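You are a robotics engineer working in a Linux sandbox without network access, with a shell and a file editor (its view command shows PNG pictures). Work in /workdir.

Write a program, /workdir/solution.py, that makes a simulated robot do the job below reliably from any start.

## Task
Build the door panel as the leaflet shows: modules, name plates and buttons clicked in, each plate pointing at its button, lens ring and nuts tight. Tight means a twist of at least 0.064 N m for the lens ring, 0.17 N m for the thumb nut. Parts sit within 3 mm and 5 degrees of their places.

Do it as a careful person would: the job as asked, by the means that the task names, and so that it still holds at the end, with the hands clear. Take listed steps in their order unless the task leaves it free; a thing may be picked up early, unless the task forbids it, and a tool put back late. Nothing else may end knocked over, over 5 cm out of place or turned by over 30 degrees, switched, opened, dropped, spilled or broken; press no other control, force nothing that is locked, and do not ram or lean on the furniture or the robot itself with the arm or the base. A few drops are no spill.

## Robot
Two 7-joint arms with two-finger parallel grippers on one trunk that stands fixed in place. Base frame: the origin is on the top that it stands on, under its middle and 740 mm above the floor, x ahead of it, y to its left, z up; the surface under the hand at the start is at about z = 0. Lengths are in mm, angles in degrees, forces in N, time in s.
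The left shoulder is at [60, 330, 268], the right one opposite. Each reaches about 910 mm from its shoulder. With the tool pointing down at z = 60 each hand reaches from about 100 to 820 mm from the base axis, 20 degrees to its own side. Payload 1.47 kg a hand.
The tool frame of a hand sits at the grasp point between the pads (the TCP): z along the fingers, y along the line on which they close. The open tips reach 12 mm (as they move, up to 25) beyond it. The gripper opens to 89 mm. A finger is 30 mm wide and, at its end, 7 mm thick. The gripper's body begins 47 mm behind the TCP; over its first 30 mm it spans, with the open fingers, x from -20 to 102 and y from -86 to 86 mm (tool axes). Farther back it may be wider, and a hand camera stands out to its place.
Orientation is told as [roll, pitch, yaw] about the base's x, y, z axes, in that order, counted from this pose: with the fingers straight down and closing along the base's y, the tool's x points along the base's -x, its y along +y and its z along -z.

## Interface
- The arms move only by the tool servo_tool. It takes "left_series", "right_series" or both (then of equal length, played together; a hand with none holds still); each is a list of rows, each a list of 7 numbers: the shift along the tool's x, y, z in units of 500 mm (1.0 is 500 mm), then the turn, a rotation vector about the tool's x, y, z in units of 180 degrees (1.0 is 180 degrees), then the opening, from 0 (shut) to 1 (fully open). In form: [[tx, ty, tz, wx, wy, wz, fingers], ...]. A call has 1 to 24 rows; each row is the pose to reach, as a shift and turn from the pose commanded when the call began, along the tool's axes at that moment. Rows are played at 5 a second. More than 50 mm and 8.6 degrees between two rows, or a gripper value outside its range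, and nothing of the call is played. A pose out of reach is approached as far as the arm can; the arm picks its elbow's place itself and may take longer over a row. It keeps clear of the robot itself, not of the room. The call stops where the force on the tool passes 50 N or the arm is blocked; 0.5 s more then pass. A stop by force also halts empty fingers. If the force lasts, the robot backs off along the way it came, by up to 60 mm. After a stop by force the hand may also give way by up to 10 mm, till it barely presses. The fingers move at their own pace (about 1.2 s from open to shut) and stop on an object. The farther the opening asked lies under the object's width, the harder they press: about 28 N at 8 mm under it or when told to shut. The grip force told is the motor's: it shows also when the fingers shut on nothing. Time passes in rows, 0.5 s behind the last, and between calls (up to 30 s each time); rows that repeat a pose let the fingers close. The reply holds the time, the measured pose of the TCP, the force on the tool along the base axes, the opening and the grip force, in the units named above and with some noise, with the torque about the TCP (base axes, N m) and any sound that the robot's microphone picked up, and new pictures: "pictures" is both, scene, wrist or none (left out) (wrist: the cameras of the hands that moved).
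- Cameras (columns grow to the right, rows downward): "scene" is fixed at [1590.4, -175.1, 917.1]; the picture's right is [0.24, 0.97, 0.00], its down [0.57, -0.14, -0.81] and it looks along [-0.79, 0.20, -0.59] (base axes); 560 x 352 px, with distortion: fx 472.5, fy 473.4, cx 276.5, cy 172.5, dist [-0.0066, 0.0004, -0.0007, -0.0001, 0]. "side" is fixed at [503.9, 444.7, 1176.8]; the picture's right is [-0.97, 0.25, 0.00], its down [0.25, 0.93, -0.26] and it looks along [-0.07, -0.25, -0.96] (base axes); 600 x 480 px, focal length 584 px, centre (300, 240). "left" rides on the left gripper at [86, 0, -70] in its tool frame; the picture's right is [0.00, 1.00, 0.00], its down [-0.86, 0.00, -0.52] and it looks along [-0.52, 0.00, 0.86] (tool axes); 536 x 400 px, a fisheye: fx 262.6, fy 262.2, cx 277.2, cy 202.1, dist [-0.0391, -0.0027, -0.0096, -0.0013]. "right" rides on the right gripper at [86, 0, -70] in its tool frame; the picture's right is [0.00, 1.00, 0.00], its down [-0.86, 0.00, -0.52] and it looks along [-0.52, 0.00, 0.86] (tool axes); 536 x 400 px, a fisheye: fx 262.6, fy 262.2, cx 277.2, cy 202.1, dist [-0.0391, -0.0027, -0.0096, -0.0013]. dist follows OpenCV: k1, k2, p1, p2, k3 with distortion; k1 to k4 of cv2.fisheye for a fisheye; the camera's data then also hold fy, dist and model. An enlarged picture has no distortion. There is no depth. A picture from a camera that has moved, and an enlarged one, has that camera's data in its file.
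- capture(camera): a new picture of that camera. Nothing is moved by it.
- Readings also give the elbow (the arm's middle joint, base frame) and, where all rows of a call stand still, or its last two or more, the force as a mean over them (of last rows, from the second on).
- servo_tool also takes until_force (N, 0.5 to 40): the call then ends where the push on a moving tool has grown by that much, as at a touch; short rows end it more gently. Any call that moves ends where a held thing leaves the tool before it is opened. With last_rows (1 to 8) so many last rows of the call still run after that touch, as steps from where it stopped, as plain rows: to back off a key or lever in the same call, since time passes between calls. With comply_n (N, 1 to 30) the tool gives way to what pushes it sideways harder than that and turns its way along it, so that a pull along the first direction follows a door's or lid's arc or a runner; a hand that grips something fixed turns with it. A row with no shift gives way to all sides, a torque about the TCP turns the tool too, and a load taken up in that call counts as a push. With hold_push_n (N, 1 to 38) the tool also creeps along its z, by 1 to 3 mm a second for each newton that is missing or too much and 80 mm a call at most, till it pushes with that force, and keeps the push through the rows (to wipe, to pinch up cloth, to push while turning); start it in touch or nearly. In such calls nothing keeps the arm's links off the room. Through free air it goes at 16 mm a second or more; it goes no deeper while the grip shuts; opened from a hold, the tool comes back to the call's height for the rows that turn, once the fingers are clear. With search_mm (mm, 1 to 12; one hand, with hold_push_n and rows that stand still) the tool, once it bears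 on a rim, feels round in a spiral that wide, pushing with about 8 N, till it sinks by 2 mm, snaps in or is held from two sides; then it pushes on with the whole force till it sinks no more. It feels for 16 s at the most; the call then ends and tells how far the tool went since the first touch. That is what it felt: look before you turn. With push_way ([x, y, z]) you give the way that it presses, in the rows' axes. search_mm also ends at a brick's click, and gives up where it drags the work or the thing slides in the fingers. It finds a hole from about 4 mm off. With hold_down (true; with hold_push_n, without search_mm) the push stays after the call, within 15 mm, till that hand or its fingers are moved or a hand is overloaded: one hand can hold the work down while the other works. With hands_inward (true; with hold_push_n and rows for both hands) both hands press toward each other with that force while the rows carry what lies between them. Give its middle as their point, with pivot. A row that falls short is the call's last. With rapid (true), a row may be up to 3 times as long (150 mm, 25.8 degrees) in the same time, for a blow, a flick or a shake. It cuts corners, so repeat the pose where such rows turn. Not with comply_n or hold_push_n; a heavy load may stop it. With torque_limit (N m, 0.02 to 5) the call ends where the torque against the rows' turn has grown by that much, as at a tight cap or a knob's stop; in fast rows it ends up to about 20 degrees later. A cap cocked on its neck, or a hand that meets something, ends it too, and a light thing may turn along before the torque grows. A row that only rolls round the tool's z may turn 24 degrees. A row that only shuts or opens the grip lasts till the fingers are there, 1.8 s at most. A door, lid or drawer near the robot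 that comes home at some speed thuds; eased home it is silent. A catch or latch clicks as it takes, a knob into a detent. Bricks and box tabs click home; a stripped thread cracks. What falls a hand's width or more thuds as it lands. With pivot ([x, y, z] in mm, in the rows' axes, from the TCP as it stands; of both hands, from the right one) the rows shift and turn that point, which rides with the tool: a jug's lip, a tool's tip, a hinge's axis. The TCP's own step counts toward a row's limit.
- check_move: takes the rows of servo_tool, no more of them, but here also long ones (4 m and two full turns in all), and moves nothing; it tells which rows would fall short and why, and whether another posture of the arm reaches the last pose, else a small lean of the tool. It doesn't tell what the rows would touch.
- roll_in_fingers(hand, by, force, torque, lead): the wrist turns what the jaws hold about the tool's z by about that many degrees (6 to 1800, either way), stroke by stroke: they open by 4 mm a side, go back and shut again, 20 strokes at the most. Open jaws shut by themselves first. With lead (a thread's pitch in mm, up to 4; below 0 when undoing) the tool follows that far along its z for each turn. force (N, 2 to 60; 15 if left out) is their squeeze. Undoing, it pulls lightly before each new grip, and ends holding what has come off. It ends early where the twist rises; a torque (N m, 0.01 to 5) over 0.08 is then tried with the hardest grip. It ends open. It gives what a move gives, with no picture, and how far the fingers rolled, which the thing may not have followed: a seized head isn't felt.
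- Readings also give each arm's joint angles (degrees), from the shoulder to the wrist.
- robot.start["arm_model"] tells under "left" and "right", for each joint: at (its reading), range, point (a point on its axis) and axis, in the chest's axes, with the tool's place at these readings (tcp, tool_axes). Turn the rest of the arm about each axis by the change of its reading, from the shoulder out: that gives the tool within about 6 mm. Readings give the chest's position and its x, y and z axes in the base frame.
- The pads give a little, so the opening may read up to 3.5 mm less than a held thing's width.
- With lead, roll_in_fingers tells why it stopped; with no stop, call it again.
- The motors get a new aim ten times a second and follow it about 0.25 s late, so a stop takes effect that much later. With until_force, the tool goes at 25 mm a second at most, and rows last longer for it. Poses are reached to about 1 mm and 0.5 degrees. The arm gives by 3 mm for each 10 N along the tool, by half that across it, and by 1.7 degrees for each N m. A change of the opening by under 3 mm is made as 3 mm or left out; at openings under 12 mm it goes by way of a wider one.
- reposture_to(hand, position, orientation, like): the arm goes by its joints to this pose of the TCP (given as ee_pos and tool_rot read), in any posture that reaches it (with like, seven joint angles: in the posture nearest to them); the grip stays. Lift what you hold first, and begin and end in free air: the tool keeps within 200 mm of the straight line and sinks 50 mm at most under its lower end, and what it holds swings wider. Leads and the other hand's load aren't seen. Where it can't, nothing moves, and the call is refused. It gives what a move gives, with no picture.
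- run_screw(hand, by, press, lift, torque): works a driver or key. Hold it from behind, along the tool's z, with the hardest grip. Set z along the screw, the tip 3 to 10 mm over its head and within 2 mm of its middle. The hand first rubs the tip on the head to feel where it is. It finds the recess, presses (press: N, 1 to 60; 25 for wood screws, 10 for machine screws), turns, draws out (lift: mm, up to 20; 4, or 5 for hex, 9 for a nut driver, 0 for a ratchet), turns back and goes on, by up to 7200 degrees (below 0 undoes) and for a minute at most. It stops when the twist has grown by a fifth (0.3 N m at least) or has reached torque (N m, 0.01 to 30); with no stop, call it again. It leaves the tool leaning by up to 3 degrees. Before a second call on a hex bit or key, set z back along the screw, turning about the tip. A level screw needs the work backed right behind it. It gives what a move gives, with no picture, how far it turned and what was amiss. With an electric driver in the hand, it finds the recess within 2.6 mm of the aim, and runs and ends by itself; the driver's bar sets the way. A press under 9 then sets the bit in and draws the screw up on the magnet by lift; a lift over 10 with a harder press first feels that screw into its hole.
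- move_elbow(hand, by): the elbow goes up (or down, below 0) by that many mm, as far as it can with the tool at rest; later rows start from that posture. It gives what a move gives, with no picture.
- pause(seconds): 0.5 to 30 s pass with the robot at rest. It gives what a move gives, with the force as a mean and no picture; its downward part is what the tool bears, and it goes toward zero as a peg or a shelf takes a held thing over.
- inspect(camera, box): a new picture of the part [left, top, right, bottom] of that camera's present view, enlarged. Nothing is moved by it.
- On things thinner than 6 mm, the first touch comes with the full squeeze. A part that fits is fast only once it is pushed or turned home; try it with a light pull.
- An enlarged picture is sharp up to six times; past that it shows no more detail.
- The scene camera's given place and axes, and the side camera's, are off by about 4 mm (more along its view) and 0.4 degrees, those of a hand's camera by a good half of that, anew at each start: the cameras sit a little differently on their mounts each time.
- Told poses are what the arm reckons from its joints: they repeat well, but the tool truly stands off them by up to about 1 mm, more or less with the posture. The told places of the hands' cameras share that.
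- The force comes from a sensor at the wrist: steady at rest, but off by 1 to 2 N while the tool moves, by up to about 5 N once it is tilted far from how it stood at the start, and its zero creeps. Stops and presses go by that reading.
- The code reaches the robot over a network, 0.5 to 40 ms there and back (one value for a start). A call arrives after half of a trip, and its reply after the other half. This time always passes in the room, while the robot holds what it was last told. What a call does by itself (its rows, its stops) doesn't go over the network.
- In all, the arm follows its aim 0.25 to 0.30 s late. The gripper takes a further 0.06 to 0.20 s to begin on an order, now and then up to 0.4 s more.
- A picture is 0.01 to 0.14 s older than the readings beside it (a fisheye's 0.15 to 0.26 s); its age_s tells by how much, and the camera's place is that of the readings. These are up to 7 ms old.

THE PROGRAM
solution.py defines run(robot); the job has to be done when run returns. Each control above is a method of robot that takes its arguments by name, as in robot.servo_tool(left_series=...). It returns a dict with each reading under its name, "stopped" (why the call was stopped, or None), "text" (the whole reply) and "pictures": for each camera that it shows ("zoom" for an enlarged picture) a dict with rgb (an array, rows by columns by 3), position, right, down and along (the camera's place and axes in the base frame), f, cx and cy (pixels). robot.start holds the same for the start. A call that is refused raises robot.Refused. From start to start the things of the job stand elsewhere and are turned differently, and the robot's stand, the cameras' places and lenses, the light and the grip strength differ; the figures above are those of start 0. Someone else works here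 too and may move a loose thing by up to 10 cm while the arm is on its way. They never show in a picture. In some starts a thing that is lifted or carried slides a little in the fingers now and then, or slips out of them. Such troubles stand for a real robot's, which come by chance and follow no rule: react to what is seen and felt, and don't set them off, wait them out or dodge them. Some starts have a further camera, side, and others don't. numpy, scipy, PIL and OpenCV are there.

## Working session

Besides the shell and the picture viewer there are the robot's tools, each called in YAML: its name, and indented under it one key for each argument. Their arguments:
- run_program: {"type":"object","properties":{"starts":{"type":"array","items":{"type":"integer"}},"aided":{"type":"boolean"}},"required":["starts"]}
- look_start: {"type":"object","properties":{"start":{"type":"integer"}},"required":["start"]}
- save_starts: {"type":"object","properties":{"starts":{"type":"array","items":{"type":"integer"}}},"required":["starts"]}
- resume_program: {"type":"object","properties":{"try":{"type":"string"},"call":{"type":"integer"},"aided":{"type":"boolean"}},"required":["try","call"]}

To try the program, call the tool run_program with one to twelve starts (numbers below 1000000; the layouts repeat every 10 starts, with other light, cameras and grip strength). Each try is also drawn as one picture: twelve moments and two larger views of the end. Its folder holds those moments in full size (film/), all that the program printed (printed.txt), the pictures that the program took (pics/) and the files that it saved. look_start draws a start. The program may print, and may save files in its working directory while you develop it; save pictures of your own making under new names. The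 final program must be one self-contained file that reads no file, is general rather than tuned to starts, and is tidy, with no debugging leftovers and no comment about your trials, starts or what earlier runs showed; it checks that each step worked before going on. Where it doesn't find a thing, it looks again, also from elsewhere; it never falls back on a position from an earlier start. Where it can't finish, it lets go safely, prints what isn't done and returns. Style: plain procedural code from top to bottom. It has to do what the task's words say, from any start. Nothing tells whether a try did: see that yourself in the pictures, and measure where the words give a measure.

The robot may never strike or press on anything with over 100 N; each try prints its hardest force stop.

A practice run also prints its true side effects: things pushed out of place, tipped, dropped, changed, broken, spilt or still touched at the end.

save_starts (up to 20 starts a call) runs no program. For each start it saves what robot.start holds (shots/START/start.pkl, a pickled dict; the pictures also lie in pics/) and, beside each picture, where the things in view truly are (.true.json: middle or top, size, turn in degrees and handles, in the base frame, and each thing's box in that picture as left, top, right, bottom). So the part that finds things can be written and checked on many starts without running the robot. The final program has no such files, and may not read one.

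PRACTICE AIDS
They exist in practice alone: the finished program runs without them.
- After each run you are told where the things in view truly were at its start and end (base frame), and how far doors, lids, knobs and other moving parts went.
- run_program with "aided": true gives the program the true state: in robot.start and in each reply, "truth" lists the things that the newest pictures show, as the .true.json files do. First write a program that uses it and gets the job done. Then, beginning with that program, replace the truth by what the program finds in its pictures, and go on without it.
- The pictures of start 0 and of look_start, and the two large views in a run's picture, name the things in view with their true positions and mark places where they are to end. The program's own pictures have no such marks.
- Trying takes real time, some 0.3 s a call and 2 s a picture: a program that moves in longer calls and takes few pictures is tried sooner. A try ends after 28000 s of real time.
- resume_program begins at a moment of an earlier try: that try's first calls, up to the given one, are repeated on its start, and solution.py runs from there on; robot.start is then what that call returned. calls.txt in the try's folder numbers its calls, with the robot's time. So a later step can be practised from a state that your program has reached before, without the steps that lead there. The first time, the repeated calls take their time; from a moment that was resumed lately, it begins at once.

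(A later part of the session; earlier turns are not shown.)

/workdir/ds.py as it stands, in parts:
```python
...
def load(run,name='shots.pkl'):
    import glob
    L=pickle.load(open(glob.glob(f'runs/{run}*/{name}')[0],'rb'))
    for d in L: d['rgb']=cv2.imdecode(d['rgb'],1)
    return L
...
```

```bash
cd /workdir && cat src/a_base.py src/b_models.py src/c_fit.py
```

```text
"""Builds the door panel: modules, lens ring, name plates, buttons, rails, end blocks, thumb nuts.

The hand cameras find every part by fitting its edges in several pictures. Each part is then
taken by the hand that reaches it, measured again between the fingers, set in, pressed or screwed
home, and checked. Lengths are in mm, angles in degrees, poses are 4 x 4 matrices.
"""
import cv2
import numpy as np
from scipy import ndimage
from scipy.spatial.transform import Rotation


# ---------------------------------------------------------------- geometry

def vec(*values):
    return np.array(values, float)


def unit(v):
    return v / np.maximum(np.linalg.norm(v, axis=-1, keepdims=True), 1e-9)


def wrap(angle):
    return (angle + 180) % 360 - 180


def heading(v):
    return np.degrees(np.arctan2(v[..., 1], v[..., 0]))


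def angle_between(a, b):
    return np.degrees(np.arccos(np.clip(np.sum(unit(a) * unit(b), -1), -1, 1)))


def pose(shift=(0, 0, 0), turn=(0, 0, 0)):
    """The pose with this origin and this rotation vector."""
    T = np.eye(4)
    T[:3, :3] = Rotation.from_rotvec(np.radians(turn)).as_matrix()
    T[:3, 3] = shift
    return T


def spin(angle):
    return pose(turn=(0, 0, angle))


def lifted(T, height):
    return pose((0, 0, height)) @ T


def inverse(T):
    return np.linalg.inv(T)


def apply(T, points):
    return np.asarray(points, float) @ T[:3, :3].T + T[:3, 3]


def turn_of(T):
    return Rotation.from_matrix(T[:3, :3]).as_rotvec(degrees=True)


def turn_onto(a, b):
    """The shortest rotation vector that brings direction a onto b."""
    return unit(np.cross(a, b)) * angle_between(a, b)


def turned_about(T, point, turn):
    return pose(point, turn) @ pose(-np.asarray(point)) @ T


UP = vec(0, 0, 1)
MAT = 8.0


# ---------------------------------------------------------------- shapes of the parts
# An edge sample is a row: point, tangent, the normals of the two faces that meet there, polarity
# (1: brighter on the left, -1: darker, 0: unknown), whether it shows only as a contour, and weight.

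def edge(a, b, normal, other, polarity=0, contour=0, weight=1.0, step=2.5):
    a, b = np.asarray(a, float), np.asarray(b, float)
    count = max(1, round(np.linalg.norm(b - a) / step))
    return [[*(a + (b - a) * (k + 0.5) / count), *unit(b - a), *normal, *other, polarity, contour, weight]
            for k in range(count)]


def circle(x, y, z, radius, polarity=0, wall=0, facing=1, weight=1.0):
    """A level circle. wall is 1 on the rim of a cylinder and 0 for a mark or a hole."""
    rows = []
    for a in np.linspace(0, 2 * np.pi, max(12, round(2.8 * radius)), endpoint=False):
        out = vec(np.cos(a), np.sin(a), 0)
        rows.append([*(vec(x, y, z) + radius * out), *np.cross(UP, out), *(facing * UP),
                     *(out if wall else facing * UP), polarity, 0, weight])
    return rows


def rectangle(x0, x1, y0, y1):
    return [(x0, y0), (x1, y0), (x1, y1), (x0, y1)]


def outline(corners, z, polarity=0, weight=1.0, step=2.5):
    return [row for a, b in zip(corners, corners[1:] + corners[:1])
            for row in edge((*a, z), (*b, z), UP, UP, polarity, 0, weight, step)]


def solid(corners, z0, z1):
    """A convex prism as its planes (normal, offset) and its corner points."""
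    a = np.array([(*c, 0) for c in corners], float)
    normals = unit(np.cross(np.roll(a, -1, 0) - a, UP))
    planes = np.r_[np.c_[normals, np.sum(normals * a, 1)], [[0, 0, 1, z1], [0, 0, -1, -z0]]]
    return dict(planes=planes, corners=np.r_[a + z0 * UP, a + z1 * UP])


def prism(corners, z0, z1, bevel=0.0, step=2.5):
    body = solid(corners, z0, z1)
    rows, count, inset = [], len(corners), bevel / 2
    for k in range(count):
        a, b = vec(*corners[k], 0), vec(*corners[(k + 1) % count], 0)
        normal, before = body["planes"][k, :3], body["planes"][(k - 1) % count, :3]
        for z, face in ((z1 - inset, UP), (z0 + inset, -UP)):
            shift = z * UP - inset * normal
            rows += edge(a + shift, b + shift, face, normal, step=step)
        a = a - inset * (normal + before)
        rows += edge(a + z0 * UP, a + z1 * UP, normal, before, step=step)
    return rows, [body]


def cylinder(x, y, radius, z0, z1):
    rows = circle(x, y, z1, radius, wall=1) + circle(x, y, z0, radius, wall=1, facing=-1)
    angles = np.linspace(0, 2 * np.pi, 37)
    outs = np.c_[np.cos(angles), np.sin(angles), 0 * angles]
    for a, b in zip(outs, outs[1:]):
        foot = vec(x, y, 0) + radius * unit(a + b)
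        rows += edge(foot + z0 * UP, foot + z1 * UP, a, b, contour=1)
    return rows, [solid([(x + radius * o[0], y + radius * o[1]) for o in outs[:-1:3]], z0, z1)]


def depth_in(solids, points):
    """How deep each point lies in the solids; negative outside."""
    return np.max([np.min(s["planes"][:, 3] - points @ s["planes"][:, :3].T, -1) for s in solids], 0)


def shape(bodies, marks=()):
    solids = [s for _, group in bodies for s in group]
    edges = np.array([row for rows, _ in bodies for row in rows] + list(marks))
    corners = np.concatenate([s["corners"] for s in solids])
    low, high = corners.min(0), corners.max(0)
    return dict(edges=edges, solids=solids, corners=corners, middle=(low + high) / 2, size=high - low)


def module_shape(length, bodies, marks):
    return shape([prism(rectangle(-length / 2, length / 2, -27, 27), 0, 30, 0.8)] + bodies, marks)


PANEL_TOP = 30.0
BAYS = {"camera": -101.0, "speaker": -49.0, "reader": -5.0}
ROWS = {"white": 38.0, "yellow": 72.0, "green": 106.0}
PLATE_Y, BUTTON_Y, PIN_X, PIN_Y, STUD_X = -11.0, 17.0, 90.0, 35.0, 144.0

SHAPES = {
    "camera": module_shape(52, [cylinder(0, 0, 9.5, 30, 35.2)], circle(0, 0, 36, 5.9, -1, weight=2) + [
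        row for x in (-19, 19) for y in (-20, 20) for row in circle(x, y, 30.1, 2, 1)]),
    "speaker": module_shape(44, [], [
        row for x in range(-15, 16, 5) for row in outline(rectangle(x - 1.1, x + 1.1, -19, 19), 30, -1, step=5)]),
    "reader": module_shape(36, [], [
        row for r in (4, 8, 12) for row in circle(0, 0, 30, r, -1) + circle(0, 0, 30, r + 1.1, 1)]),
    "ring": shape([cylinder(0, 0, 14.2, 0, 11)],
                  circle(0, 0, 11, 10.3, weight=1.5) + circle(0, 0, 0, 10.3, facing=-1, weight=1.5)),
    "plate": shape([prism(rectangle(-9, 9, -15, 15), 0, 6, 0.6),
                    prism([(-9, -15), (9, -15), (9, 8), (0, 15), (-9, 8)], 6, 15)]),
    "button": shape([cylinder(0, 0, 8, 0.5, 15)], circle(0, 0, 16, 5.0) + circle(0, 0, 16, 5.9)
                    + circle(0, 0, 16, 7.0, weight=0.5)),
    "rail": shape([prism(rectangle(-127, 127, -7, 7), 0, 8, 0.3, step=5),
                   prism(rectangle(-117, 117, 4, 7), 8, 30, 0.3, step=5)],
                  [row for x in (-PIN_X, PIN_X) for row in circle(x, 0, 8, 3.3, -1, weight=3)
                   + circle(x, 0, 0, 3.3, 1, facing=-1, weight=3)]),
    "block": shape([prism(rectangle(-16, 16, -42, 42), 0, 20, 0.3),
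                    prism(rectangle(-25.3, -16, 29, 42), 8.2, 20, 0.3),
                    prism(rectangle(-25.3, -16, -42, -29), 8.2, 20, 0.3)],
                   circle(0, 0, 20, 3.7, -1, weight=2) + circle(0, 0, 0, 3.7, 1, facing=-1, weight=2)),
    "nut": shape([cylinder(0, 0, 11.3, 4, 14.3), cylinder(0, 0, 7, 0, 4)], circle(0, 0, 0, 3.2, 1, facing=-1)),
    "panel": shape([prism(rectangle(-160, 160, -42, 42), 0, PANEL_TOP, 0.7, step=4)],
                   outline(rectangle(-128.2, 128.2, -28.2, 28.2), PANEL_TOP, -1, step=4)
                   + [row for x in ROWS.values() for row in circle(x, BUTTON_Y, 36, 8.4, -1, weight=2)
                      + circle(x, BUTTON_Y, 36, 10.2, 1, weight=2)]
                   + [row for x in (-PIN_X, PIN_X) for y in (-PIN_Y, PIN_Y) for row in circle(x, y, 37, 1.4, 1)]
                   + [row for x in (-STUD_X, STUD_X) for row in cylinder(x, 0, 3, 32, 58)[0] if row[13]]),
}


# ---------------------------------------------------------------- fitting shapes to pictures
# A view is an enlarged hand picture with its lens data, gradients, the tool's pose and the
# hand's name. MOUNT holds each camera's pose on its tool.

MOUNT = {}


def camera_pose(picture):
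    T = np.eye(4)
    T[:3] = np.array([picture[k] for k in ("right", "down", "along", "position")], float).T
    T[:3, :3] = Rotation.from_matrix(T[:3, :3]).as_matrix()
    return T


def make_view(picture, hand, tool, gap):
    rgb = picture["rgb"].astype(np.float32)
    red, green, blue = rgb[..., 0], rgb[..., 1], rgb[..., 2]
    colour = cv2.GaussianBlur(np.dstack([(red + green + blue) / 3, 0.6 * (red - green),
                                         0.3 * (red + green) - 0.6 * blue]), (0, 0), 1.1)
    gx, gy = (cv2.Sobel(colour, cv2.CV_32F, *d, ksize=3) / 8 for d in ((1, 0), (0, 1)))
    grain = np.percentile(np.sqrt(np.sum(gx ** 2 + gy ** 2, 2))[::4, ::4], 25)
    return dict(rgb=picture["rgb"], colour=colour, gx=gx, gy=gy, grain=grain, hand=hand, tool=tool, gap=gap,
                f=picture["f"], centre=vec(picture["cx"], picture["cy"]))


def eye(view):
    return view["tool"] @ MOUNT[view["hand"]]


def project(view, points):
    local = apply(inverse(eye(view)), points)
    return view["centre"] + view["f"] * local[..., :2] / np.maximum(local[..., 2:], 1)


def in_picture(view, pixels, margin=3):
    return np.all((pixels > margin) & (pixels < np.array(view["rgb"].shape[1::-1]) - 1 - margin), -1)


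def sample(image, pixels):
    flat = pixels.reshape(len(pixels), -1, 2).astype(np.float32)
    values = cv2.remap(image, flat, None, cv2.INTER_LINEAR, borderMode=cv2.BORDER_REPLICATE)
    return values.reshape(*pixels.shape[:-1], *image.shape[2:])


def hidden(solids, points, origin, shrink):
    """Whether the solids, shrunk a little, lie between the points and the origin."""
    result = np.zeros(len(points), bool)
    for s in solids:
        normals = s["planes"][:, :3]
        room = s["planes"][:, 3] - shrink - points @ normals.T
        rate = (origin - points) @ normals.T + 1e-9
        enter = np.max(np.where(rate < 0, room / rate, 0), 1)
        leave = np.min(np.where(rate > 0, room / rate, 1), 1)
        result |= np.maximum(enter, 0) < leave
    return result


def tip_reach(gap):
    """How far the finger tips reach beyond the TCP."""
    return np.interp(gap, (0, 15, 30, 50, 70, 89), (24.7, 25.6, 25.3, 23.3, 18.9, 12.6))


def finger_solids(gap):
    tip, inner = tip_reach(gap), gap / 2
    return [solid(rectangle(-15.5, 15.5, *sorted((side * (inner + a), side * (inner + b)))), tip - back, tip - front)
            for side in (-1, 1) for a, b, front, back in ((0, 8, 0, 30), (0, 15, 30, 50), (4, 45, 45, 90))]


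def seen(view, points, others=()):
    """Whether points are in the picture and not behind the fingers or other things."""
    origin = eye(view)[:3, 3]
    visible = in_picture(view, project(view, points))
    for solids, T, shrink in [(finger_solids(view["gap"]), view["tool"], 0.3)] + [(*o, 0.3) for o in others]:
        back = inverse(T)
        visible[visible] &= ~hidden(solids, apply(back, points[visible]), apply(back, origin), shrink)
    return visible


def visible_edges(form, T, view, others=()):
    edges = form["edges"]
    origin = apply(inverse(T), eye(view)[:3, 3])
    sight = unit(origin - edges[:, :3])
    first, second = np.sum(sight * edges[:, 6:9], 1), np.sum(sight * edges[:, 9:12], 1)
    edges = edges[np.where(edges[:, 13] > 0, first * second < 0, np.maximum(first, second) > 0.1)]
    edges = edges[seen(view, apply(T, edges[:, :3]), others)]
    return edges[~hidden(form["solids"], edges[:, :3], origin, 0.5)]


def edge_profiles(edges, T, view, reach):
    """The strength (0 to 1) of the picture's edges across each edge sample, within reach mm."""
    points = apply(T, edges[:, :3])
    pixels = project(view, points)
    along = unit(project(view, points + 0.1 * edges[:, 3:6] @ T[:3, :3].T) - pixels)
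    left = np.c_[along[:, 1], -along[:, 0]]
    scale = view["f"] / np.linalg.norm(points.mean(0) - eye(view)[:3, 3])
    span = max(reach * scale, 1.2)
    offsets = np.linspace(-1, 1, 2 * int(np.clip(1.5 * span, 4, 20)) + 1) * 1.5 * span
    grid = pixels[:, None] + offsets[:, None] * left[:, None]
    slide = 0.6 * scale * along[:, None]
    gx, gy = (sum(sample(view[g], grid + k * slide) for k in (-1, 0, 1)) / 3 for g in ("gx", "gy"))
    across = gx * left[:, None, :1] + gy * left[:, None, 1:]
    skew = gx * along[:, None, :1] + gy * along[:, None, 1:]
    strength = np.maximum(np.linalg.norm(across, axis=2) - 1.5 * np.linalg.norm(skew, axis=2) - view["grain"], 0)
    strength[edges[:, 12:13] * across[..., 0] < 0] = 0
    return points, left, offsets, span, strength


def nearest_edges(edges, T, view, reach):
    """For each edge sample, the offset in pixels to the likeliest edge and the trust in it."""
    points, left, offsets, span, strength = edge_profiles(edges, T, view, reach)
    before, here, after = strength[:, :-2], strength[:, 1:-1], strength[:, 2:]
    trust = here / (here + 1 + 1.5 * view["grain"]) * ((here >= before) & (here > after))
    merit = trust * np.exp(-0.5 * (offsets[1:-1] / span) ** 2)
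    row, best = np.arange(len(edges)), np.argmax(merit, 1)
    a, b, c = before[row, best], here[row, best], after[row, best]
    offset = offsets[1:-1][best] + (offsets[1] - offsets[0]) * 0.5 * (c - a) / np.maximum(2 * b - a - c, 1e-6)
    return points, left, offset, span, trust[row, best]


def edge_score(form, T, views, others=(), tolerance=0.6):
    """The share (0 to 1) of the shape's visible edges that the views show in this pose."""
    found = total = 0.0
    for view in views:
        edges = visible_edges(form, T, view, others)
        if len(edges):
            _, _, offset, span, trust = nearest_edges(edges, T, view, tolerance)
            found += np.sum(edges[:, 14] * trust * np.exp(-0.5 * np.minimum(offset / span, 5) ** 2))
            total += np.sum(edges[:, 14])
    return found / (total + 8)


def fit(form, start, views, slack, reaches, others=(), mount_of=None):
    """Moves a shape from its start pose until its edges lie on those in the views.

    slack is the likely error of the start: three shifts of the shape's middle and three turns,
    along the shape's own axes. reaches are the distances searched, round by round. With mount_of,
    that hand's camera mount is fitted too.
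    """
    T = start.copy()
    centre = pose(form["middle"])
    stiffness = 1 / np.r_[slack[:3], np.radians(slack[3:]), 2, 2, 2, np.radians([0.4] * 3)] ** 2
    mount_start = MOUNT[mount_of].copy() if mount_of else None
    for reach in reaches:
        blocks, errors, weights = [], [], []
        for view in views:
            edges = visible_edges(form, T, view, others)
            if len(edges) < 4:
                continue
            points, left, offset, span, trust = nearest_edges(edges, T, view, reach)
            E = eye(view)
            local = apply(inverse(E), points)
            pull = np.c_[left, -np.sum(left * local[:, :2], 1) / local[:, 2]]
            own = pull @ E[:3, :3].T @ T[:3, :3]
            block = np.c_[own, np.cross(edges[:, :3] - form["middle"], own), -pull, -np.cross(local, pull)]
            blocks.append(block * np.repeat((1, view["hand"] == mount_of), 6))
            errors.append(offset * local[:, 2] / view["f"])
            weights.append(trust * edges[:, 14])
        if not blocks:
            break
        J, error, weight = np.concatenate(blocks), np.concatenate(errors), np.concatenate(weights)
        drifts = [inverse(start @ centre) @ T @ centre, inverse(mount_start) @ MOUNT[mount_of] if mount_of else pose()]
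        drift = np.concatenate([np.r_[d[:3, 3], np.radians(turn_of(d))] for d in drifts])
        step = np.zeros(12)
        for width in (reach, reach / 2, reach / 3, reach / 3):
            w = weight / (1 + ((error - J @ step) / width) ** 2) ** 2 / (0.6 + reach) ** 2
            step = np.linalg.solve(J.T @ (J * w[:, None]) + np.diag(stiffness), J.T @ (w * error) - stiffness * drift)
        T = T @ centre @ pose(step[:3], np.degrees(step[3:6])) @ inverse(centre)
        if mount_of:
            MOUNT[mount_of] = MOUNT[mount_of] @ pose(step[6:9], np.degrees(step[9:]))
    return T
```

```bash
cd /workdir && cat xlib.py kin.py dev.py t1.py ds.py mk.sh
```

```text
import cv2, numpy as np
from scipy.spatial.transform import Rotation as Rot
R0=np.diag([-1.,1.,-1.])
S={}
def A(*v): return np.array(v,float)
def unit(v): v=np.asarray(v,float); return v/np.linalg.norm(v)
def rpy2R(r): return Rot.from_euler('xyz',r,degrees=True).as_matrix()@R0
def R2rpy(R): return Rot.from_matrix(R@R0).as_euler('xyz',degrees=True)
def down(yaw): return rpy2R([0,0,yaw])
def rv(v): return Rot.from_rotvec(np.radians(v)).as_matrix()
def init(robot):
    S['robot']=robot; S['r']=dict(robot.start); S['grip']={h:min(1,robot.start[h+'_finger_gap']/88.8) for h in('left','right')}
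def call(name,**k):
    r=getattr(S['robot'],name)(**k)
    S['r'].update({a:b for a,b in r.items() if a not in('pictures',)})
    return r
def pose(h): return np.array(S['r'][h+'_ee_pos'],float), rpy2R(S['r'][h+'_tool_rot'])
def rows_to(h,p,R,g=None,step=45,astep=8,hold=0,n=None):
    p0,Ra=pose(h)
    d=Ra.T@(np.asarray(p,float)-p0); w=Rot.from_matrix(Ra.T@R).as_rotvec(degrees=True)
    n=n or max(1,int(np.ceil(max(np.linalg.norm(d)/step,np.linalg.norm(w)/astep))))
    g=S['grip'][h] if g is None else g
    return [[*(d*k/n/500),*(w*k/n/180),g] for k in list(range(1,n+1))+[n]*hold]
def move(h,p=None,R=None,gap=None,step=45,astep=8,hold=0,**k):
    if gap is not None: S['grip'][h]=float(np.clip(gap/88.8,0,1))
    p=pose(h)[0] if p is None else p; R=pose(h)[1] if R is None else R
    while True:
        rows=rows_to(h,p,R,step=step,astep=astep,hold=hold)
        r=call('servo_tool',**{h+'_series':[[float(x) for x in w] for w in rows[:24]]},**k)
        if len(rows)<=24 or r['stopped']: return r
def st(h):
    r=S['r']; return f"{h} t={r['time']} p={r[h+'_ee_pos']} rpy={r[h+'_tool_rot']} F={r[h+'_wrist_force']} T={r[h+'_ft_torque']} gap={r[h+'_finger_gap']} gf={r[h+'_grasp_force']} q={r[h+'_joint angles']}"
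CAM_P=A(86,0,-70); CAM_A=unit([-0.515,0,0.857])
def look_pose(target,dist,R):
    return np.asarray(target,float)-R@(CAM_P+CAM_A*dist)
def camdown(yaw,tilt=31): return down(yaw)@rv([0,tilt,0])
def zoom(h,z,c=(277,202)):
    w=200/z*1.34
    return call('inspect',camera=h,box=[int(c[0]-w),int(c[1]-w*0.746),int(c[0]+w),int(c[1]+w*0.746)])['pictures']['zoom']
def project(cam,P):
    d=np.atleast_2d(np.asarray(P,float))-cam['position']
    x,y,z=d@np.asarray(cam['right']),d@np.asarray(cam['down']),d@np.asarray(cam['along'])
    fy=cam.get('fy',cam['f']); m=cam.get('model')
    if m=='fisheye':
        r=np.hypot(x,y)+1e-9; t=np.arctan2(r,z); k=cam['dist']
        s=t*(1+k[0]*t**2+k[1]*t**4+k[2]*t**6+k[3]*t**8)/r; u,v=x*s,y*s
    else:
        u,v=x/z,y/z
        if m=='radial':
            k=cam['dist']; r2=u*u+v*v; s=1+k[0]*r2+k[1]*r2**2+k[4]*r2**3
            u,v=u*s+2*k[2]*u*v+k[3]*(r2+2*u*u),v*s+k[2]*(r2+2*v*v)+2*k[3]*u*v
    return np.stack([cam['cx']+cam['f']*u,cam['cy']+fy*v],-1)
def wristcam(h):
    p,R=pose(h); c=dict(S['robot'].start['pictures'][h]); p0=np.array(S['robot'].start[h+'_ee_pos']); Ra=rpy2R(S['robot'].start[h+'_tool_rot'])
    M=R@Ra.T
    c['position']=p+M@(c['position']-p0)
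    for k in('right','down','along'): c[k]=M@c[k]
    return c
def zoom_at(h,P,rad):
    c=wristcam(h); P=np.asarray(P,float)
    uv=project(c,P)[0]; w=max(38,c['f']*rad/np.linalg.norm(P-c['position']))
    b=[max(0,int(uv[0]-w)),max(0,int(uv[1]-w)),min(535,int(uv[0]+w)),min(399,int(uv[1]+w))]
    return call('inspect',camera=h,box=b)['pictures']['zoom']
SH={'left':A(60,330,268),'right':A(60,-330,268)}
def wrap(a): return (a+180)%360-180
def split(R):
    z=R[:,2]; ax=np.cross([0,0,-1.],z); s=np.linalg.norm(ax)
    t=ax/s*np.degrees(np.arctan2(s,-z[2])) if s>1e-9 else np.zeros(3)
    F=rv(-t)@R
    return t,np.degrees(np.arctan2(-F[1,0],-F[0,0]))
def azim(h,p): return np.degrees(np.arctan2(p[1]-SH[h][1],p[0]-SH[h][0]))
def path(h,p0,Ra,p1,Rb,step=45,astep=8,first=True):
    t0,y0=split(Ra); t1,y1=split(Rb)
    sg=1 if h=='left' else -1
    rel0=wrap(y0+180-azim(h,p0))
    if first: rel0+=360*round((sg*S['r'][h+'_joint angles'][6]-rel0)/360)
    dy=wrap(y1+180-azim(h,p1))-rel0+wrap(azim(h,p1)-azim(h,p0))
    n=max(1,int(np.ceil(max(np.linalg.norm(p1-p0)/step,np.hypot(dy,np.linalg.norm(t1-t0))*1.05/astep))))
    return [(p0+(p1-p0)*k/n,rv(t0+(t1-t0)*k/n)@down(y0+dy*k/n)) for k in range(1,n+1)]
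def goto(h,p,R,gap=None,**k):
    if gap is not None: S['grip'][h]=float(np.clip(gap/88.8,0,1))
    W=path(h,*pose(h),np.asarray(p,float),R)
    while W:
        p0,Ra=pose(h); part,W=W[:20],W[20:]
        rows=[[*map(float,Ra.T@(q-p0)/500),*map(float,Rot.from_matrix(Ra.T@Q).as_rotvec()/np.pi),S['grip'][h]] for q,Q in part]
        if not W: rows.append(rows[-1])
        r=call('servo_tool',**{h+'_series':rows},**k)
        if r['stopped']: print('STOP',r['stopped']); break
    return r
import pickle
SHOTS=[]
def keep(tag,h,pic):
    d={k:v for k,v in pic.items()}; d['rgb']=cv2.imencode('.png',pic['rgb'])[1]; d['tag']=tag; d['hand']=h; d['pose']=pose(h); d['gap']=S['r'][h+'_finger_gap']; SHOTS.append(d)
def dump(): pickle.dump(SHOTS,open('shots.pkl','wb'))
import pickle,re,numpy as np
from xlib import *
def model(start,h):
    m=start['arm_model'][h]; return dict(at=np.array(m['at']),P=np.array(m['point'])+start['chest position'],Ax=np.array(m['axis']),tcp=np.array(m['tcp'])+start['chest position'],R=np.array(m['tool_axes']).T,rng=np.array(m['range']))
def fk(m,q):
    R=np.eye(3); t=np.zeros(3); P=[];Ax=[]
    for p,a,d in zip(m['P'],m['Ax'],q-m['at']):
        P.append(R@p+t); Ax.append(R@a); Q=rv(a*d); t=t+R@(p-Q@p); R=R@Q
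    return R@m['tcp']+t,R@m['R'],np.array(P),np.array(Ax)
def ik(m,q,p,R,W=np.ones(7)):
    for _ in range(30):
        x,Q,P,Ax=fk(m,q); e=np.r_[p-x,300*Rot.from_matrix(R@Q.T).as_rotvec()]
        if np.abs(e).max()<.05: break
        J=np.vstack([np.cross(Ax,x-P).T,300*Ax.T])
        q=q+np.degrees(W*(J.T@np.linalg.solve((J*W)@J.T+25*np.eye(6),e)))
    return q
if __name__=='__main__':
    st0=pickle.load(open('shots/1/start.pkl','rb'))
    import glob
    for run in('009_start21','007_start1','008_start1'):
      last={}
      for l in open(f'runs/{run}/printed.txt'):
        g=re.search(r'(left|right) t=\S+ p=(\[.*?\]) rpy=(\[.*?\]).*q=(\[.*?\])',l)
        if not g: continue
        h=g[1]; p,R,q=np.array(eval(g[2])),rpy2R(eval(g[3])),np.array(eval(g[4])); m=model(st0,h)
        x,Q,P,Ax=fk(m,q)
        if h in last:
            p0,Ra,q0=last[h]; S['r']={h+'_joint angles':q0}
            for pp,RR in path(h,p0,Ra,p,R,20,4): q0=ik(m,q0,pp,RR)
            print(h,(x-p).round(1),q,(q0-q).round(1))
        last[h]=p,R,q
      break
    for h in SH:
        m=model(st0,h); print(fk(m,np.zeros(7)))
import glob,pickle,cv2,numpy as np
from mont import mont
def lib(*names):
    g={'__name__':'sol'}
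    for f in sorted(glob.glob('src/*.py')):
        if not names or f[4] in names: exec(compile(open(f).read(),f,'exec'),g)
    return type('L',(),{k:(staticmethod(v) if callable(v) else v) for k,v in g.items() if not k.startswith('__')}),g
def old_views(L,run):
    from ds import load
    V=[]
    for d in load(run):
        T=np.eye(4); T[:3,3],T[:3,:3]=d['pose']
        v=L.make_view(d,d['hand'],T,d['gap']); v['tag']=d['tag']; v['m0']=L.inverse(T)@L.camera_pose(d); V.append(v)
    for h in('left','right'):
        M=[v['m0'] for v in V if v['hand']==h]
        if M:
            T=np.mean(M,0); T[:3,:3]=L.Rotation.from_matrix(T[:3,:3]).as_matrix(); L.MOUNT[h]=T
    return V
def draw(L,view,items,s=1.0,gamma=0.75,crop=None):
    im=(255*(view['rgb'][:,:,::-1]/255.)**gamma).astype(np.uint8); im=cv2.resize(im,None,fx=s,fy=s,interpolation=cv2.INTER_CUBIC)
    allp=[]
    for form,T in items:
        e=L.visible_edges(form,T,view)
        if not len(e): continue
        for u in (L.project(view,L.apply(T,e[:,:3]))+.5)*s-.5: cv2.circle(im,(int(u[0]*16),int(u[1]*16)),16,(0,0,255),-1,cv2.LINE_AA,4); allp.append(u)
    if crop and allp:
        c=(np.min(allp,0)+np.max(allp,0))/2; im=cv2.getRectSubPix(im,(crop,crop),tuple(map(float,c)))
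    return im
def show(L,T): return f"{T[:3,3].round(2)} yaw {L.heading(T[:3,0]):.2f} tilt {L.angle_between(T[:3,2],L.UP):.2f}"
from dev import *; import time
L,g=lib('a','b','c'); V=old_views(L,'007')
print(L.MOUNT['right'].round(4)); m0=L.MOUNT['right'].copy()
P=L.SHAPES['panel']; t=time.time()
T=L.fit(P,L.pose((426,1,8),(0,0,135.5)),V[:20],(5,5,.1,.05,.05,2),(4,3,2,1.5,1,.7,.5,.5),mount_of='right'); print(time.time()-t)
print(show(L,T),L.edge_score(P,T,V[:20])); D=m0@L.inverse(L.MOUNT['right']); print(L.MOUNT['right'][:3,3]-m0[:3,3],L.turn_of(D))
for v in V[:20]:
    T1=L.fit(P,T,[v],(1,1,1,.02,.02,.3),(1.5,1,.7,.5,.5)); u=L.apply(L.inverse(T),v['tool'][:3,3])*[1,0,0]+[0,0,30]
    print((L.apply(T1,u)-L.apply(T,u)).round(2),round(L.edge_score(P,T1,[v]),2),end='; ')
ims=[draw(L,V[i],[(P,T)],0.9) for i in(0,2,6,11)]
print()
for k,i,p,yaw in(('camera',20,(580,-191,8),135),('reader',23,(641,-120,8),-149),('ring',26,(701,-214,8),0),('speaker',29,(500,-300,0),2),('rail',32,(494,70,8),135),('block',38,(288,306,8),135),('nut',41,(228,313,8),0),('button',44,(290,167,8),0),('plate',47,(237,131,8),135)):
    vs=V[i:i+(6 if k=='rail' else 3)]; F=L.SHAPES[k]; t=time.time()
    T=L.fit(F,L.pose(p,(0,0,yaw)),vs,(5,5,3,5,5,5),(4,3,2,1.5,1,.7,.5,.5)); print(k,show(L,T),round(L.edge_score(F,T,vs),2),round(time.time()-t,2))
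    if k!='speaker': ims.append(draw(L,vs[1],[(F,T)],0.9))
mont(ims,'v/a.png',4)
import pickle,cv2,numpy as np
def load(run,name='shots.pkl'):
    import glob
    L=pickle.load(open(glob.glob(f'runs/{run}*/{name}')[0],'rb'))
    for d in L: d['rgb']=cv2.imdecode(d['rgb'],1)
    return L
def bgr(d): return np.ascontiguousarray(d['rgb'][:,:,::-1])
#!/bin/bash
cat xlib.py $1 > solution.py
```

```bash
cd /workdir && python3 -c "
import json
L=json.load(open('layouts.json'))
print(type(L), list(L.keys()) if isinstance(L,dict) else len(L))
for k in (L if isinstance(L,dict) else range(len(L))):
    print('== layout',k)
    for t in L[k]: print('  ',t)
" | cut -c1-200 | head -80; cat truth.py; cat e6.py; cat shots/0/pics/*scene*.true.json | head -c 1500
```

```text
<class 'list'> 10
== layout 0
   {'name': 'side rail', 'centre': [494.0, 70.0, 23.0], 'size': [254.0, 14.0, 30.0], 'yaw': 135.0, 'tilt': 0, 'foot_top_z': [8.0, 38.0]}
   {'name': 'end block', 'centre': [174.0, 449.0, 10.0], 'size': [41.0, 84.0, 20.0], 'yaw': -173.0, 'tilt': 0, 'foot_top_z': [0.0, 20.0]}
   {'name': 'side rail', 'centre': [603.0, 110.0, 20.0], 'size': [254.0, 14.0, 30.0], 'yaw': 147.0, 'tilt': 9, 'foot_top_z': [0.0, 40.0]}
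   {'name': 'end block', 'centre': [403.0, 329.0, 10.0], 'size': [41.0, 84.0, 20.0], 'yaw': -125.0, 'tilt': 0, 'foot_top_z': [0.0, 20.0]}
   {'name': 'camera module', 'centre': [550.0, -264.0, 24.0], 'size': [52.0, 54.0, 36.0], 'yaw': -177.0, 'tilt': 10, 'foot_top_z': [0.0, 48.0]}
   {'name': 'speaker module', 'centre': [724.0, -294.0, 19.0], 'size': [44.0, 54.0, 30.0], 'yaw': 144.0, 'tilt': 11, 'foot_top_z': [0.0, 39.0]}
   {'name': 'reader module', 'centre': [625.0, -130.0, 23.0], 'size': [36.0, 54.0, 30.0], 'yaw': 138.0, 'tilt': 0, 'foot_top_z': [8.0, 38.0]}
   {'name': 'lens ring', 'centre': [718.0, -204.0, 14.0], 'size': [29.0, 29.0, 11.0], 'yaw': 111.0, 'tilt': 0, 'foot_top_z': [8.0, 19.0]}
   {'name': 'white name plate', 'centre': [146.0, 177.0, 16.0], 'size': [18.0, 30.0, 15.0], 'yaw': 90.0, 'tilt': 0, 'foot_top_z': [8.0, 23.0]}
   {'name': 'call button', 'centre': [300.0, 153.0, 16.0], 'size': [16.0, 16.0, 16.0], 'yaw': 153.0, 'tilt': 0, 'foot_top_z': [8.0, 24.0]}
   {'name': 'yellow name plate', 'centre': [237.0, 131.0, 16.0], 'size': [18.0, 30.0, 15.0], 'yaw': 135.0, 'tilt': 0, 'foot_top_z': [8.0, 23.0]}
   {'name': 'call button', 'centre': [244.0, 186.0, 16.0], 'size': [16.0, 16.0, 16.0], 'yaw': 96.0, 'tilt': 0, 'foot_top_z': [8.0, 24.0]}
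   {'name': 'green name plate', 'centre': [85.0, 6.0, 8.0], 'size': [18.0, 30.0, 15.0], 'yaw': 23.0, 'tilt': 0, 'foot_top_z': [0.0, 15.0]}
   {'name': 'call button', 'centre': [167.0, 259.0, 16.0], 'size': [16.0, 16.0, 16.0], 'yaw': -46.0, 'tilt': 0, 'foot_top_z': [8.0, 24.0]}
   {'name': 'thumb nut', 'centre': [211.0, 317.0, 16.0], 'size': [23.0, 23.0, 16.0], 'yaw': -88.0, 'tilt': 0, 'foot_top_z': [8.0, 24.0]}
   {'name': 'thumb nut', 'centre': [236.0, 356.0, 16.0], 'size': [23.0, 23.0, 16.0], 'yaw': 149.0, 'tilt': 0, 'foot_top_z': [8.0, 24.0]}
== layout 1
   {'name': 'side rail', 'centre': [494.0, 70.0, 23.0], 'size': [254.0, 14.0, 30.0], 'yaw': 135.0, 'tilt': 0, 'foot_top_z': [8.0, 38.0]}
   {'name': 'end block', 'centre': [410.0, 304.0, 16.0], 'size': [41.0, 84.0, 20.0], 'yaw': 123.0, 'tilt': 7, 'foot_top_z': [0.0, 31.0]}
   {'name': 'side rail', 'centre': [610.0, 71.0, 23.0], 'size': [254.0, 14.0, 30.0], 'yaw': -26.0, 'tilt': 0, 'foot_top_z': [8.0, 38.0]}
   {'name': 'end block', 'centre': [291.0, 303.0, 18.0], 'size': [41.0, 84.0, 20.0], 'yaw': 135.0, 'tilt': 0, 'foot_top_z': [8.0, 28.0]}
   {'name': 'camera module', 'centre': [580.0, -191.0, 26.0], 'size': [52.0, 54.0, 36.0], 'yaw': 135.0, 'tilt': 0, 'foot_top_z': [8.0, 44.0]}
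   {'name': 'speaker module', 'centre': [500.0, -300.0, 15.0], 'size': [44.0, 54.0, 30.0], 'yaw': 2.0, 'tilt': 0, 'foot_top_z': [0.0, 30.0]}
   {'name': 'reader module', 'centre': [641.0, -120.0, 23.0], 'size': [36.0, 54.0, 30.0], 'yaw': -149.0, 'tilt': 0, 'foot_top_z': [8.0, 38.0]}
   {'name': 'lens ring', 'centre': [701.0, -214.0, 14.0], 'size': [29.0, 29.0, 11.0], 'yaw': -59.0, 'tilt': 0, 'foot_top_z': [8.0, 19.0]}
   {'name': 'white name plate', 'centre': [65.0, 210.0, 9.0], 'size': [18.0, 30.0, 15.0], 'yaw': 65.0, 'tilt': 90, 'foot_top_z': [0.0, 18.0]}
   {'name': 'call button', 'centre': [290.0, 167.0, 16.0], 'size': [16.0, 16.0, 16.0], 'yaw': 42.0, 'tilt': 0, 'foot_top_z': [8.0, 24.0]}
   {'name': 'yellow name plate', 'centre': [237.0, 131.0, 16.0], 'size': [18.0, 30.0, 15.0], 'yaw': 135.0, 'tilt': 0, 'foot_top_z': [8.0, 23.0]}
   {'name': 'call button', 'centre': [243.0, 257.0, 16.0], 'size': [16.0, 16.0, 16.0], 'yaw': -54.0, 'tilt': 0, 'foot_top_z': [8.0, 24.0]}
   {'name': 'green name plate', 'centre': [194.0, 173.0, 16.0], 'size': [18.0, 30.0, 15.0], 'yaw': 135.0, 'tilt': 0, 'foot_top_z': [8.0, 23.0]}
   {'name': 'call button', 'centre': [151.0, 269.0, 16.0], 'size': [16.0, 16.0, 16.0], 'yaw': -112.0, 'tilt': 0, 'foot_top_z': [8.0, 24.0]}
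   {'name': 'thumb nut', 'centre': [228.0, 313.0, 16.0], 'size': [23.0, 23.0, 16.0], 'yaw': -117.0, 'tilt': 0, 'foot_top_z': [8.0, 24.0]}
   {'name': 'thumb nut', 'centre': [258.0, 415.0, 11.0], 'size': [23.0, 23.0, 16.0], 'yaw': -141.0, 'tilt': 84, 'foot_top_z': [-5.0, 27.0]}
== layout 2
   {'name': 'side rail', 'centre': [494.0, 70.0, 23.0], 'size': [254.0, 14.0, 30.0], 'yaw': 135.0, 'tilt': 0, 'foot_top_z': [8.0, 38.0]}
   {'name': 'end block', 'centre': [477.0, 153.0, 18.0], 'size': [41.0, 84.0, 20.0], 'yaw': -142.0, 'tilt': 0, 'foot_top_z': [8.0, 28.0]}
   {'name': 'side rail', 'centre': [649.0, 69.0, 15.0], 'size': [254.0, 14.0, 30.0], 'yaw': -40.0, 'tilt': 0, 'foot_top_z': [0.0, 30.0]}
   {'name': 'end block', 'centre': [291.0, 303.0, 18.0], 'size': [41.0, 84.0, 20.0], 'yaw': 135.0, 'tilt': 0, 'foot_top_z': [8.0, 28.0]}
   {'name': 'camera module', 'centre': [578.0, -223.0, 26.0], 'size': [52.0, 54.0, 36.0], 'yaw': -39.0, 'tilt': 0, 'foot_top_z': [8.0, 44.0]}
   {'name': 'speaker module', 'centre': [608.0, -330.0, 20.0], 'size': [44.0, 54.0, 30.0], 'yaw': 145.0, 'tilt': 10, 'foot_top_z': [0.0, 40.0]}
   {'name': 'reader module', 'centre': [697.0, -91.0, 23.0], 'size': [36.0, 54.0, 30.0], 'yaw': -168.0, 'tilt': 0, 'foot_top_z': [8.0, 38.0]}
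   {'name': 'lens ring', 'centre': [693.0, -198.0, 14.0], 'size': [29.0, 29.0, 11.0], 'yaw': 25.0, 'tilt': 0, 'foot_top_z': [8.0, 19.0]}
   {'name': 'white name plate', 'centre': [105.0, 186.0, 13.0], 'size': [18.0, 30.0, 15.0], 'yaw': 90.0, 'tilt': 21, 'foot_top_z': [0.0, 26.0]}
   {'name': 'call button', 'centre': [283.0, 177.0, 16.0], 'size': [16.0, 16.0, 16.0], 'yaw': 135.0, 'tilt': 0, 'foot_top_z': [8.0, 24.0]}
   {'name': 'yellow name plate', 'centre': [237.0, 131.0, 16.0], 'size': [18.0, 30.0, 15.0], 'yaw': 135.0, 'tilt': 0, 'foot_top_z': [8.0, 23.0]}
   {'name': 'call button', 'centre': [240.0, 219.0, 16.0], 'size': [16.0, 16.0, 16.0], 'yaw': 135.0, 'tilt': 0, 'foot_top_z': [8.0, 24.0]}
   {'name': 'green name plate', 'centre': [194.0, 173.0, 16.0], 'size': [18.0, 30.0, 15.0], 'yaw': 135.0, 'tilt': 0, 'foot_top_z': [8.0, 23.0]}
   {'name': 'call button', 'centre': [163.0, 258.0, 16.0], 'size': [16.0, 16.0, 16.0], 'yaw': 59.0, 'tilt': 0, 'foot_top_z': [8.0, 24.0]}
   {'name': 'thumb nut', 'centre': [201.0, 324.0, 16.0], 'size': [23.0, 23.0, 16.0], 'yaw': 128.0, 'tilt': 0, 'foot_top_z': [8.0, 24.0]}
   {'name': 'thumb nut', 'centre': [391.0, 310.0, 9.0], 'size': [23.0, 23.0, 16.0], 'yaw': -63.0, 'tilt': 10, 'foot_top_z': [-1.0, 20.0]}
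== layout 3
   {'name': 'side rail', 'centre': [582.0, 101.0, 15.0], 'size': [254.0, 14.0, 30.0], 'yaw': 139.0, 'tilt': 0, 'foot_top_z': [0.0, 30.0]}
   {'name': 'end block', 'centre': [246.0, 413.0, 10.0], 'size': [41.0, 84.0, 20.0], 'yaw': 46.0, 'tilt': 0, 'foot_top_z': [0.0, 20.0]}
   {'name': 'side rail', 'centre': [482.0, 53.0, 23.0], 'size': [254.0, 14.0, 30.0], 'yaw': 107.0, 'tilt': 0, 'foot_top_z': [8.0, 38.0]}
   {'name': 'end block', 'centre': [412.0, 227.0, 16.0], 'size': [41.0, 84.0, 20.0], 'yaw': 124.0, 'tilt': 8, 'foot_top_z': [0.0, 32.0]}
   {'name': 'camera module', 'centre': [552.0, -286.0, 26.0], 'size': [52.0, 54.0, 36.0], 'yaw': 154.0, 'tilt': 0, 'foot_top_z': [8.0, 44.0]}
   {'name': 'speaker module', 'centre': [592.0, -369.0, 21.0], 'size': [44.0, 54.0, 30.0], 'yaw': -137.0, 'tilt': 19, 'foot_top_z': [0.0, 43.0]}
   {'name': 'reader module', 'centre': [645.0, -102.0, 23.0], 'size': [36.0, 54.0, 30.0], 'yaw': -176.0, 'tilt': 0, 'foot_top_z': [8.0, 38.0]}
   {'name': 'lens ring', 'centre': [671.0, -196.0, 14.0], 'size': [29.0, 29.0, 11.0], 'yaw': -54.0, 'tilt': 0, 'foot_top_z': [8.0, 19.0]}
   {'name': 'white name plate', 'centre': [52.0, 157.0, 9.0], 'size': [18.0, 30.0, 15.0], 'yaw': 146.0, 'tilt': 90, 'foot_top_z': [0.0, 18.0]}
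   {'name': 'call button', 'centre': [272.0, 146.0, 16.0], 'size': [16.0, 16.0, 16.0], 'yaw': -51.0, 'tilt': 0, 'foot_top_z': [8.0, 24.0]}
   {'name': 'yellow name plate', 'centre': [202.0, 95.0, 16.0], 'size': [18.0, 30.0, 15.0], 'yaw': 135.0, 'tilt': 0, 'foot_top_z': [8.0, 23.0]}
   {'name': 'call button', 'centre': [206.0, 156.0, 16.0], 'size': [16.0, 16.0, 16.0], 'yaw': -38.0, 'tilt': 0, 'foot_top_z': [8.0, 24.0]}
   {'name': 'green name plate', 'centre': [159.0, 138.0, 16.0], 'size': [18.0, 30.0, 15.0], 'yaw': 135.0, 'tilt': 0, 'foot_top_z': [8.0, 23.0]}
   {'name': 'call button', 'centre': [160.0, 191.0, 16.0], 'size': [16.0, 16.0, 16.0], 'yaw': -155.0, 'tilt': 0, 'foot_top_z': [8.0, 24.0]}
   {'name': 'thumb nut', 'centre': [216.0, 255.0, 16.0], 'size': [23.0, 23.0, 16.0], 'yaw': 10.0, 'tilt': 0, 'foot_top_z': [8.0, 24.0]}
   {'name': 'thumb nut', 'centre': [199.0, 354.0, 9.0], 'size': [23.0, 23.0, 16.0], 'yaw': -68.0, 'tilt': 11, 'foot_top_z': [-2.0, 20.0]}
== layout 4
   {'name': 'side rail', 'centre': [494.0, 0.0, 23.0], 'size': [254.0, 14.0, 30.0], 'yaw': 135.0, 'tilt': 0, 'foot_top_z': [8.0, 38.0]}
   {'name': 'end block', 'centre': [416.0, 234.0, 10.0], 'size': [41.0, 84.0, 20.0], 'yaw': 46.0, 'tilt': 0, 'foot_top_z': [0.0, 20.0]}
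   {'name': 'side rail', 'centre': [611.0, 17.0, 21.0], 'size': [254.0, 14.0, 30.0], 'yaw': 127.0, 'tilt': 16, 'foot_top_z': [0.0, 42.0]}
   {'name': 'end block', 'centre': [307.0, 275.0, 18.0], 'size': [41.0, 84.0, 20.0], 'yaw': -82.0, 'tilt': 0, 'foot_top_z': [8.0, 28.0]}
   {'name': 'camera module', 'centre': [578.0, -311.0, 26.0], 'size': [52.0, 54.0, 36.0], 'yaw': -149.0, 'tilt': 0, 'foot_top_z': [8.0, 44.0]}
   {'name': 'speaker module', 'centre': [484.0, -431.0, 15.0], 'size': [44.0, 54.0, 30.0], 'yaw': -71.0, 'tilt': 0, 'foot_top_z': [0.0, 30.0]}
   {'name': 'reader module', 'centre': [647.0, -148.0, 23.0], 'size': [36.0, 54.0, 30.0], 'yaw': -81.0, 'tilt': 0, 'foot_top_z': [8.0, 38.0]}
   {'name': 'lens ring', 'centre': [708.0, -224.0, 14.0], 'size': [29.0, 29.0, 11.0], 'yaw': -55.0, 'tilt': 0, 'foot_top_z': [8.0, 19.0]}
   {'name': 'white name plate', 'centre': [67.0, 72.0, 8.0], 'size': [18.0, 30.0, 15.0], 'yaw': -141.0, 'tilt': 0, 'foot_top_z': [0.0, 15.0]}
   {'name': 'call button', 'centre': [294.0, 132.0, 16.0], 'size': [16.0, 16.0, 16.0], 'yaw': 146.0, 'tilt': 0, 'foot_top_z': [8.0, 24.0]}
import json,glob,pickle,sys
def truth(s):
    T=[]
    for f in sorted(glob.glob(f'shots/{s}/pics/*.true.json')):
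        for t in json.load(open(f))['things']:
            t=dict(t); t.pop('box',None)
            if t not in T: T.append(t)
    return T
if __name__=='__main__':
  for s in map(int,sys.argv[1:]):
    d=pickle.load(open(f'shots/{s}/start.pkl','rb'))
    print('---',s,list(d['pictures']),d['left_ee_pos'],d['left_tool_rot'],d['right_ee_pos'],d['right_tool_rot'],d['chest position'])
    for t in sorted(truth(s),key=lambda t:t['name']): print('  ',t['name'],t['centre'],t['size'],t['yaw'],t['tilt'],t['foot_top_z'],{k:v for k,v in t.items() if k not in('name','centre','size','yaw','tilt','foot_top_z')} or '')
import time
def run(robot):
    init(robot); t0=time.time()
    PARK={'left':A(150,680,380),'right':A(150,-680,380)}
    def park(h): goto(h,PARK[h],down(azim(h,PARK[h])+180))
    for h in SH: goto(h,pose(h)[0]*A(1,1,0)+A(0,0,400),pose(h)[1])
    park('left')
    for h,spots in (('right',((420,20),(620,30),(560,-140),(730,-170),(690,-380),(510,-330))),('left',((290,500),(420,350),(510,180),(300,300),(310,130),(160,110)))):
        for x,y in spots:
            R=down(azim(h,(x,y))+180)@rv([0,18,0]); p=A(x,y,500)-R@CAM_P
            r=goto(h,p,R); call('pause',seconds=0.5); print(p.round(),st(h))
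            keep('survey',h,call('inspect',camera=h,box=[142,15,412,285])['pictures']['zoom'])
        if h=='right': park(h)
    dump(); print(time.time()-t0)
{"time_s": 0.0, "things": [{"name": "side rail", "centre": [494.0, 70.0, 23.0], "size": [254.0, 14.0, 30.0], "yaw": 135.0, "tilt": 0, "foot_top_z": [8.0, 38.0], "box": [240, 172, 288, 225]}, {"name": "end block", "centre": [174.0, 449.0, 10.0], "size": [41.0, 84.0, 20.0], "yaw": -173.0, "tilt": 0, "foot_top_z": [0.0, 20.0], "box": [331, 125, 357, 137]}, {"name": "side rail", "centre": [603.0, 110.0, 20.0], "size": [254.0, 14.0, 30.0], "yaw": 147.0, "tilt": 9, "foot_top_z": [0.0, 40.0], "box": [271, 189, 302, 253]}, {"name": "end block", "centre": [403.0, 329.0, 10.0], "size": [41.0, 84.0, 20.0], "yaw": -125.0, "tilt": 0, "foot_top_z": [0.0, 20.0], "box": [326, 161, 345, 181]}, {"name": "camera module", "centre": [550.0, -264.0, 24.0], "size": [52.0, 54.0, 36.0], "yaw": -177.0, "tilt": 10, "foot_top_z": [0.0, 48.0], "box": [143, 216, 166, 239]}, {"name": "speaker module", "centre": [724.0, -294.0, 19.0], "size": [44.0, 54.0, 30.0], "yaw": 144.0, "tilt": 11, "foot_top_z": [0.0, 39.0], "box": [130, 263, 160, 289]}, {"name": "reader module", "centre": [625.0, -130.0, 23.0], "size": [36.0, 54.0, 30.0], "yaw": 138.0, "tilt": 0, "foot_top_z": [8.0, 38.0], "box": [193, 226, 217, 248]}, {"name": "lens ring", "centre": [718.0, -204.0, 14.0], "size": [29.0, 29.0, 11.0], "yaw": 111.0, "tilt": 0, "foot_top_z": [8.0, 19.0], "box": [176, 264, 188, 275]}, {"name": "white name plate", "centre": [146.0, 177.0, 16.0], "size": [18.0, 30.0, 15.0], "yaw": 90.0, "tilt": 0, "foot_top_z": [8.0, 23.0]
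```

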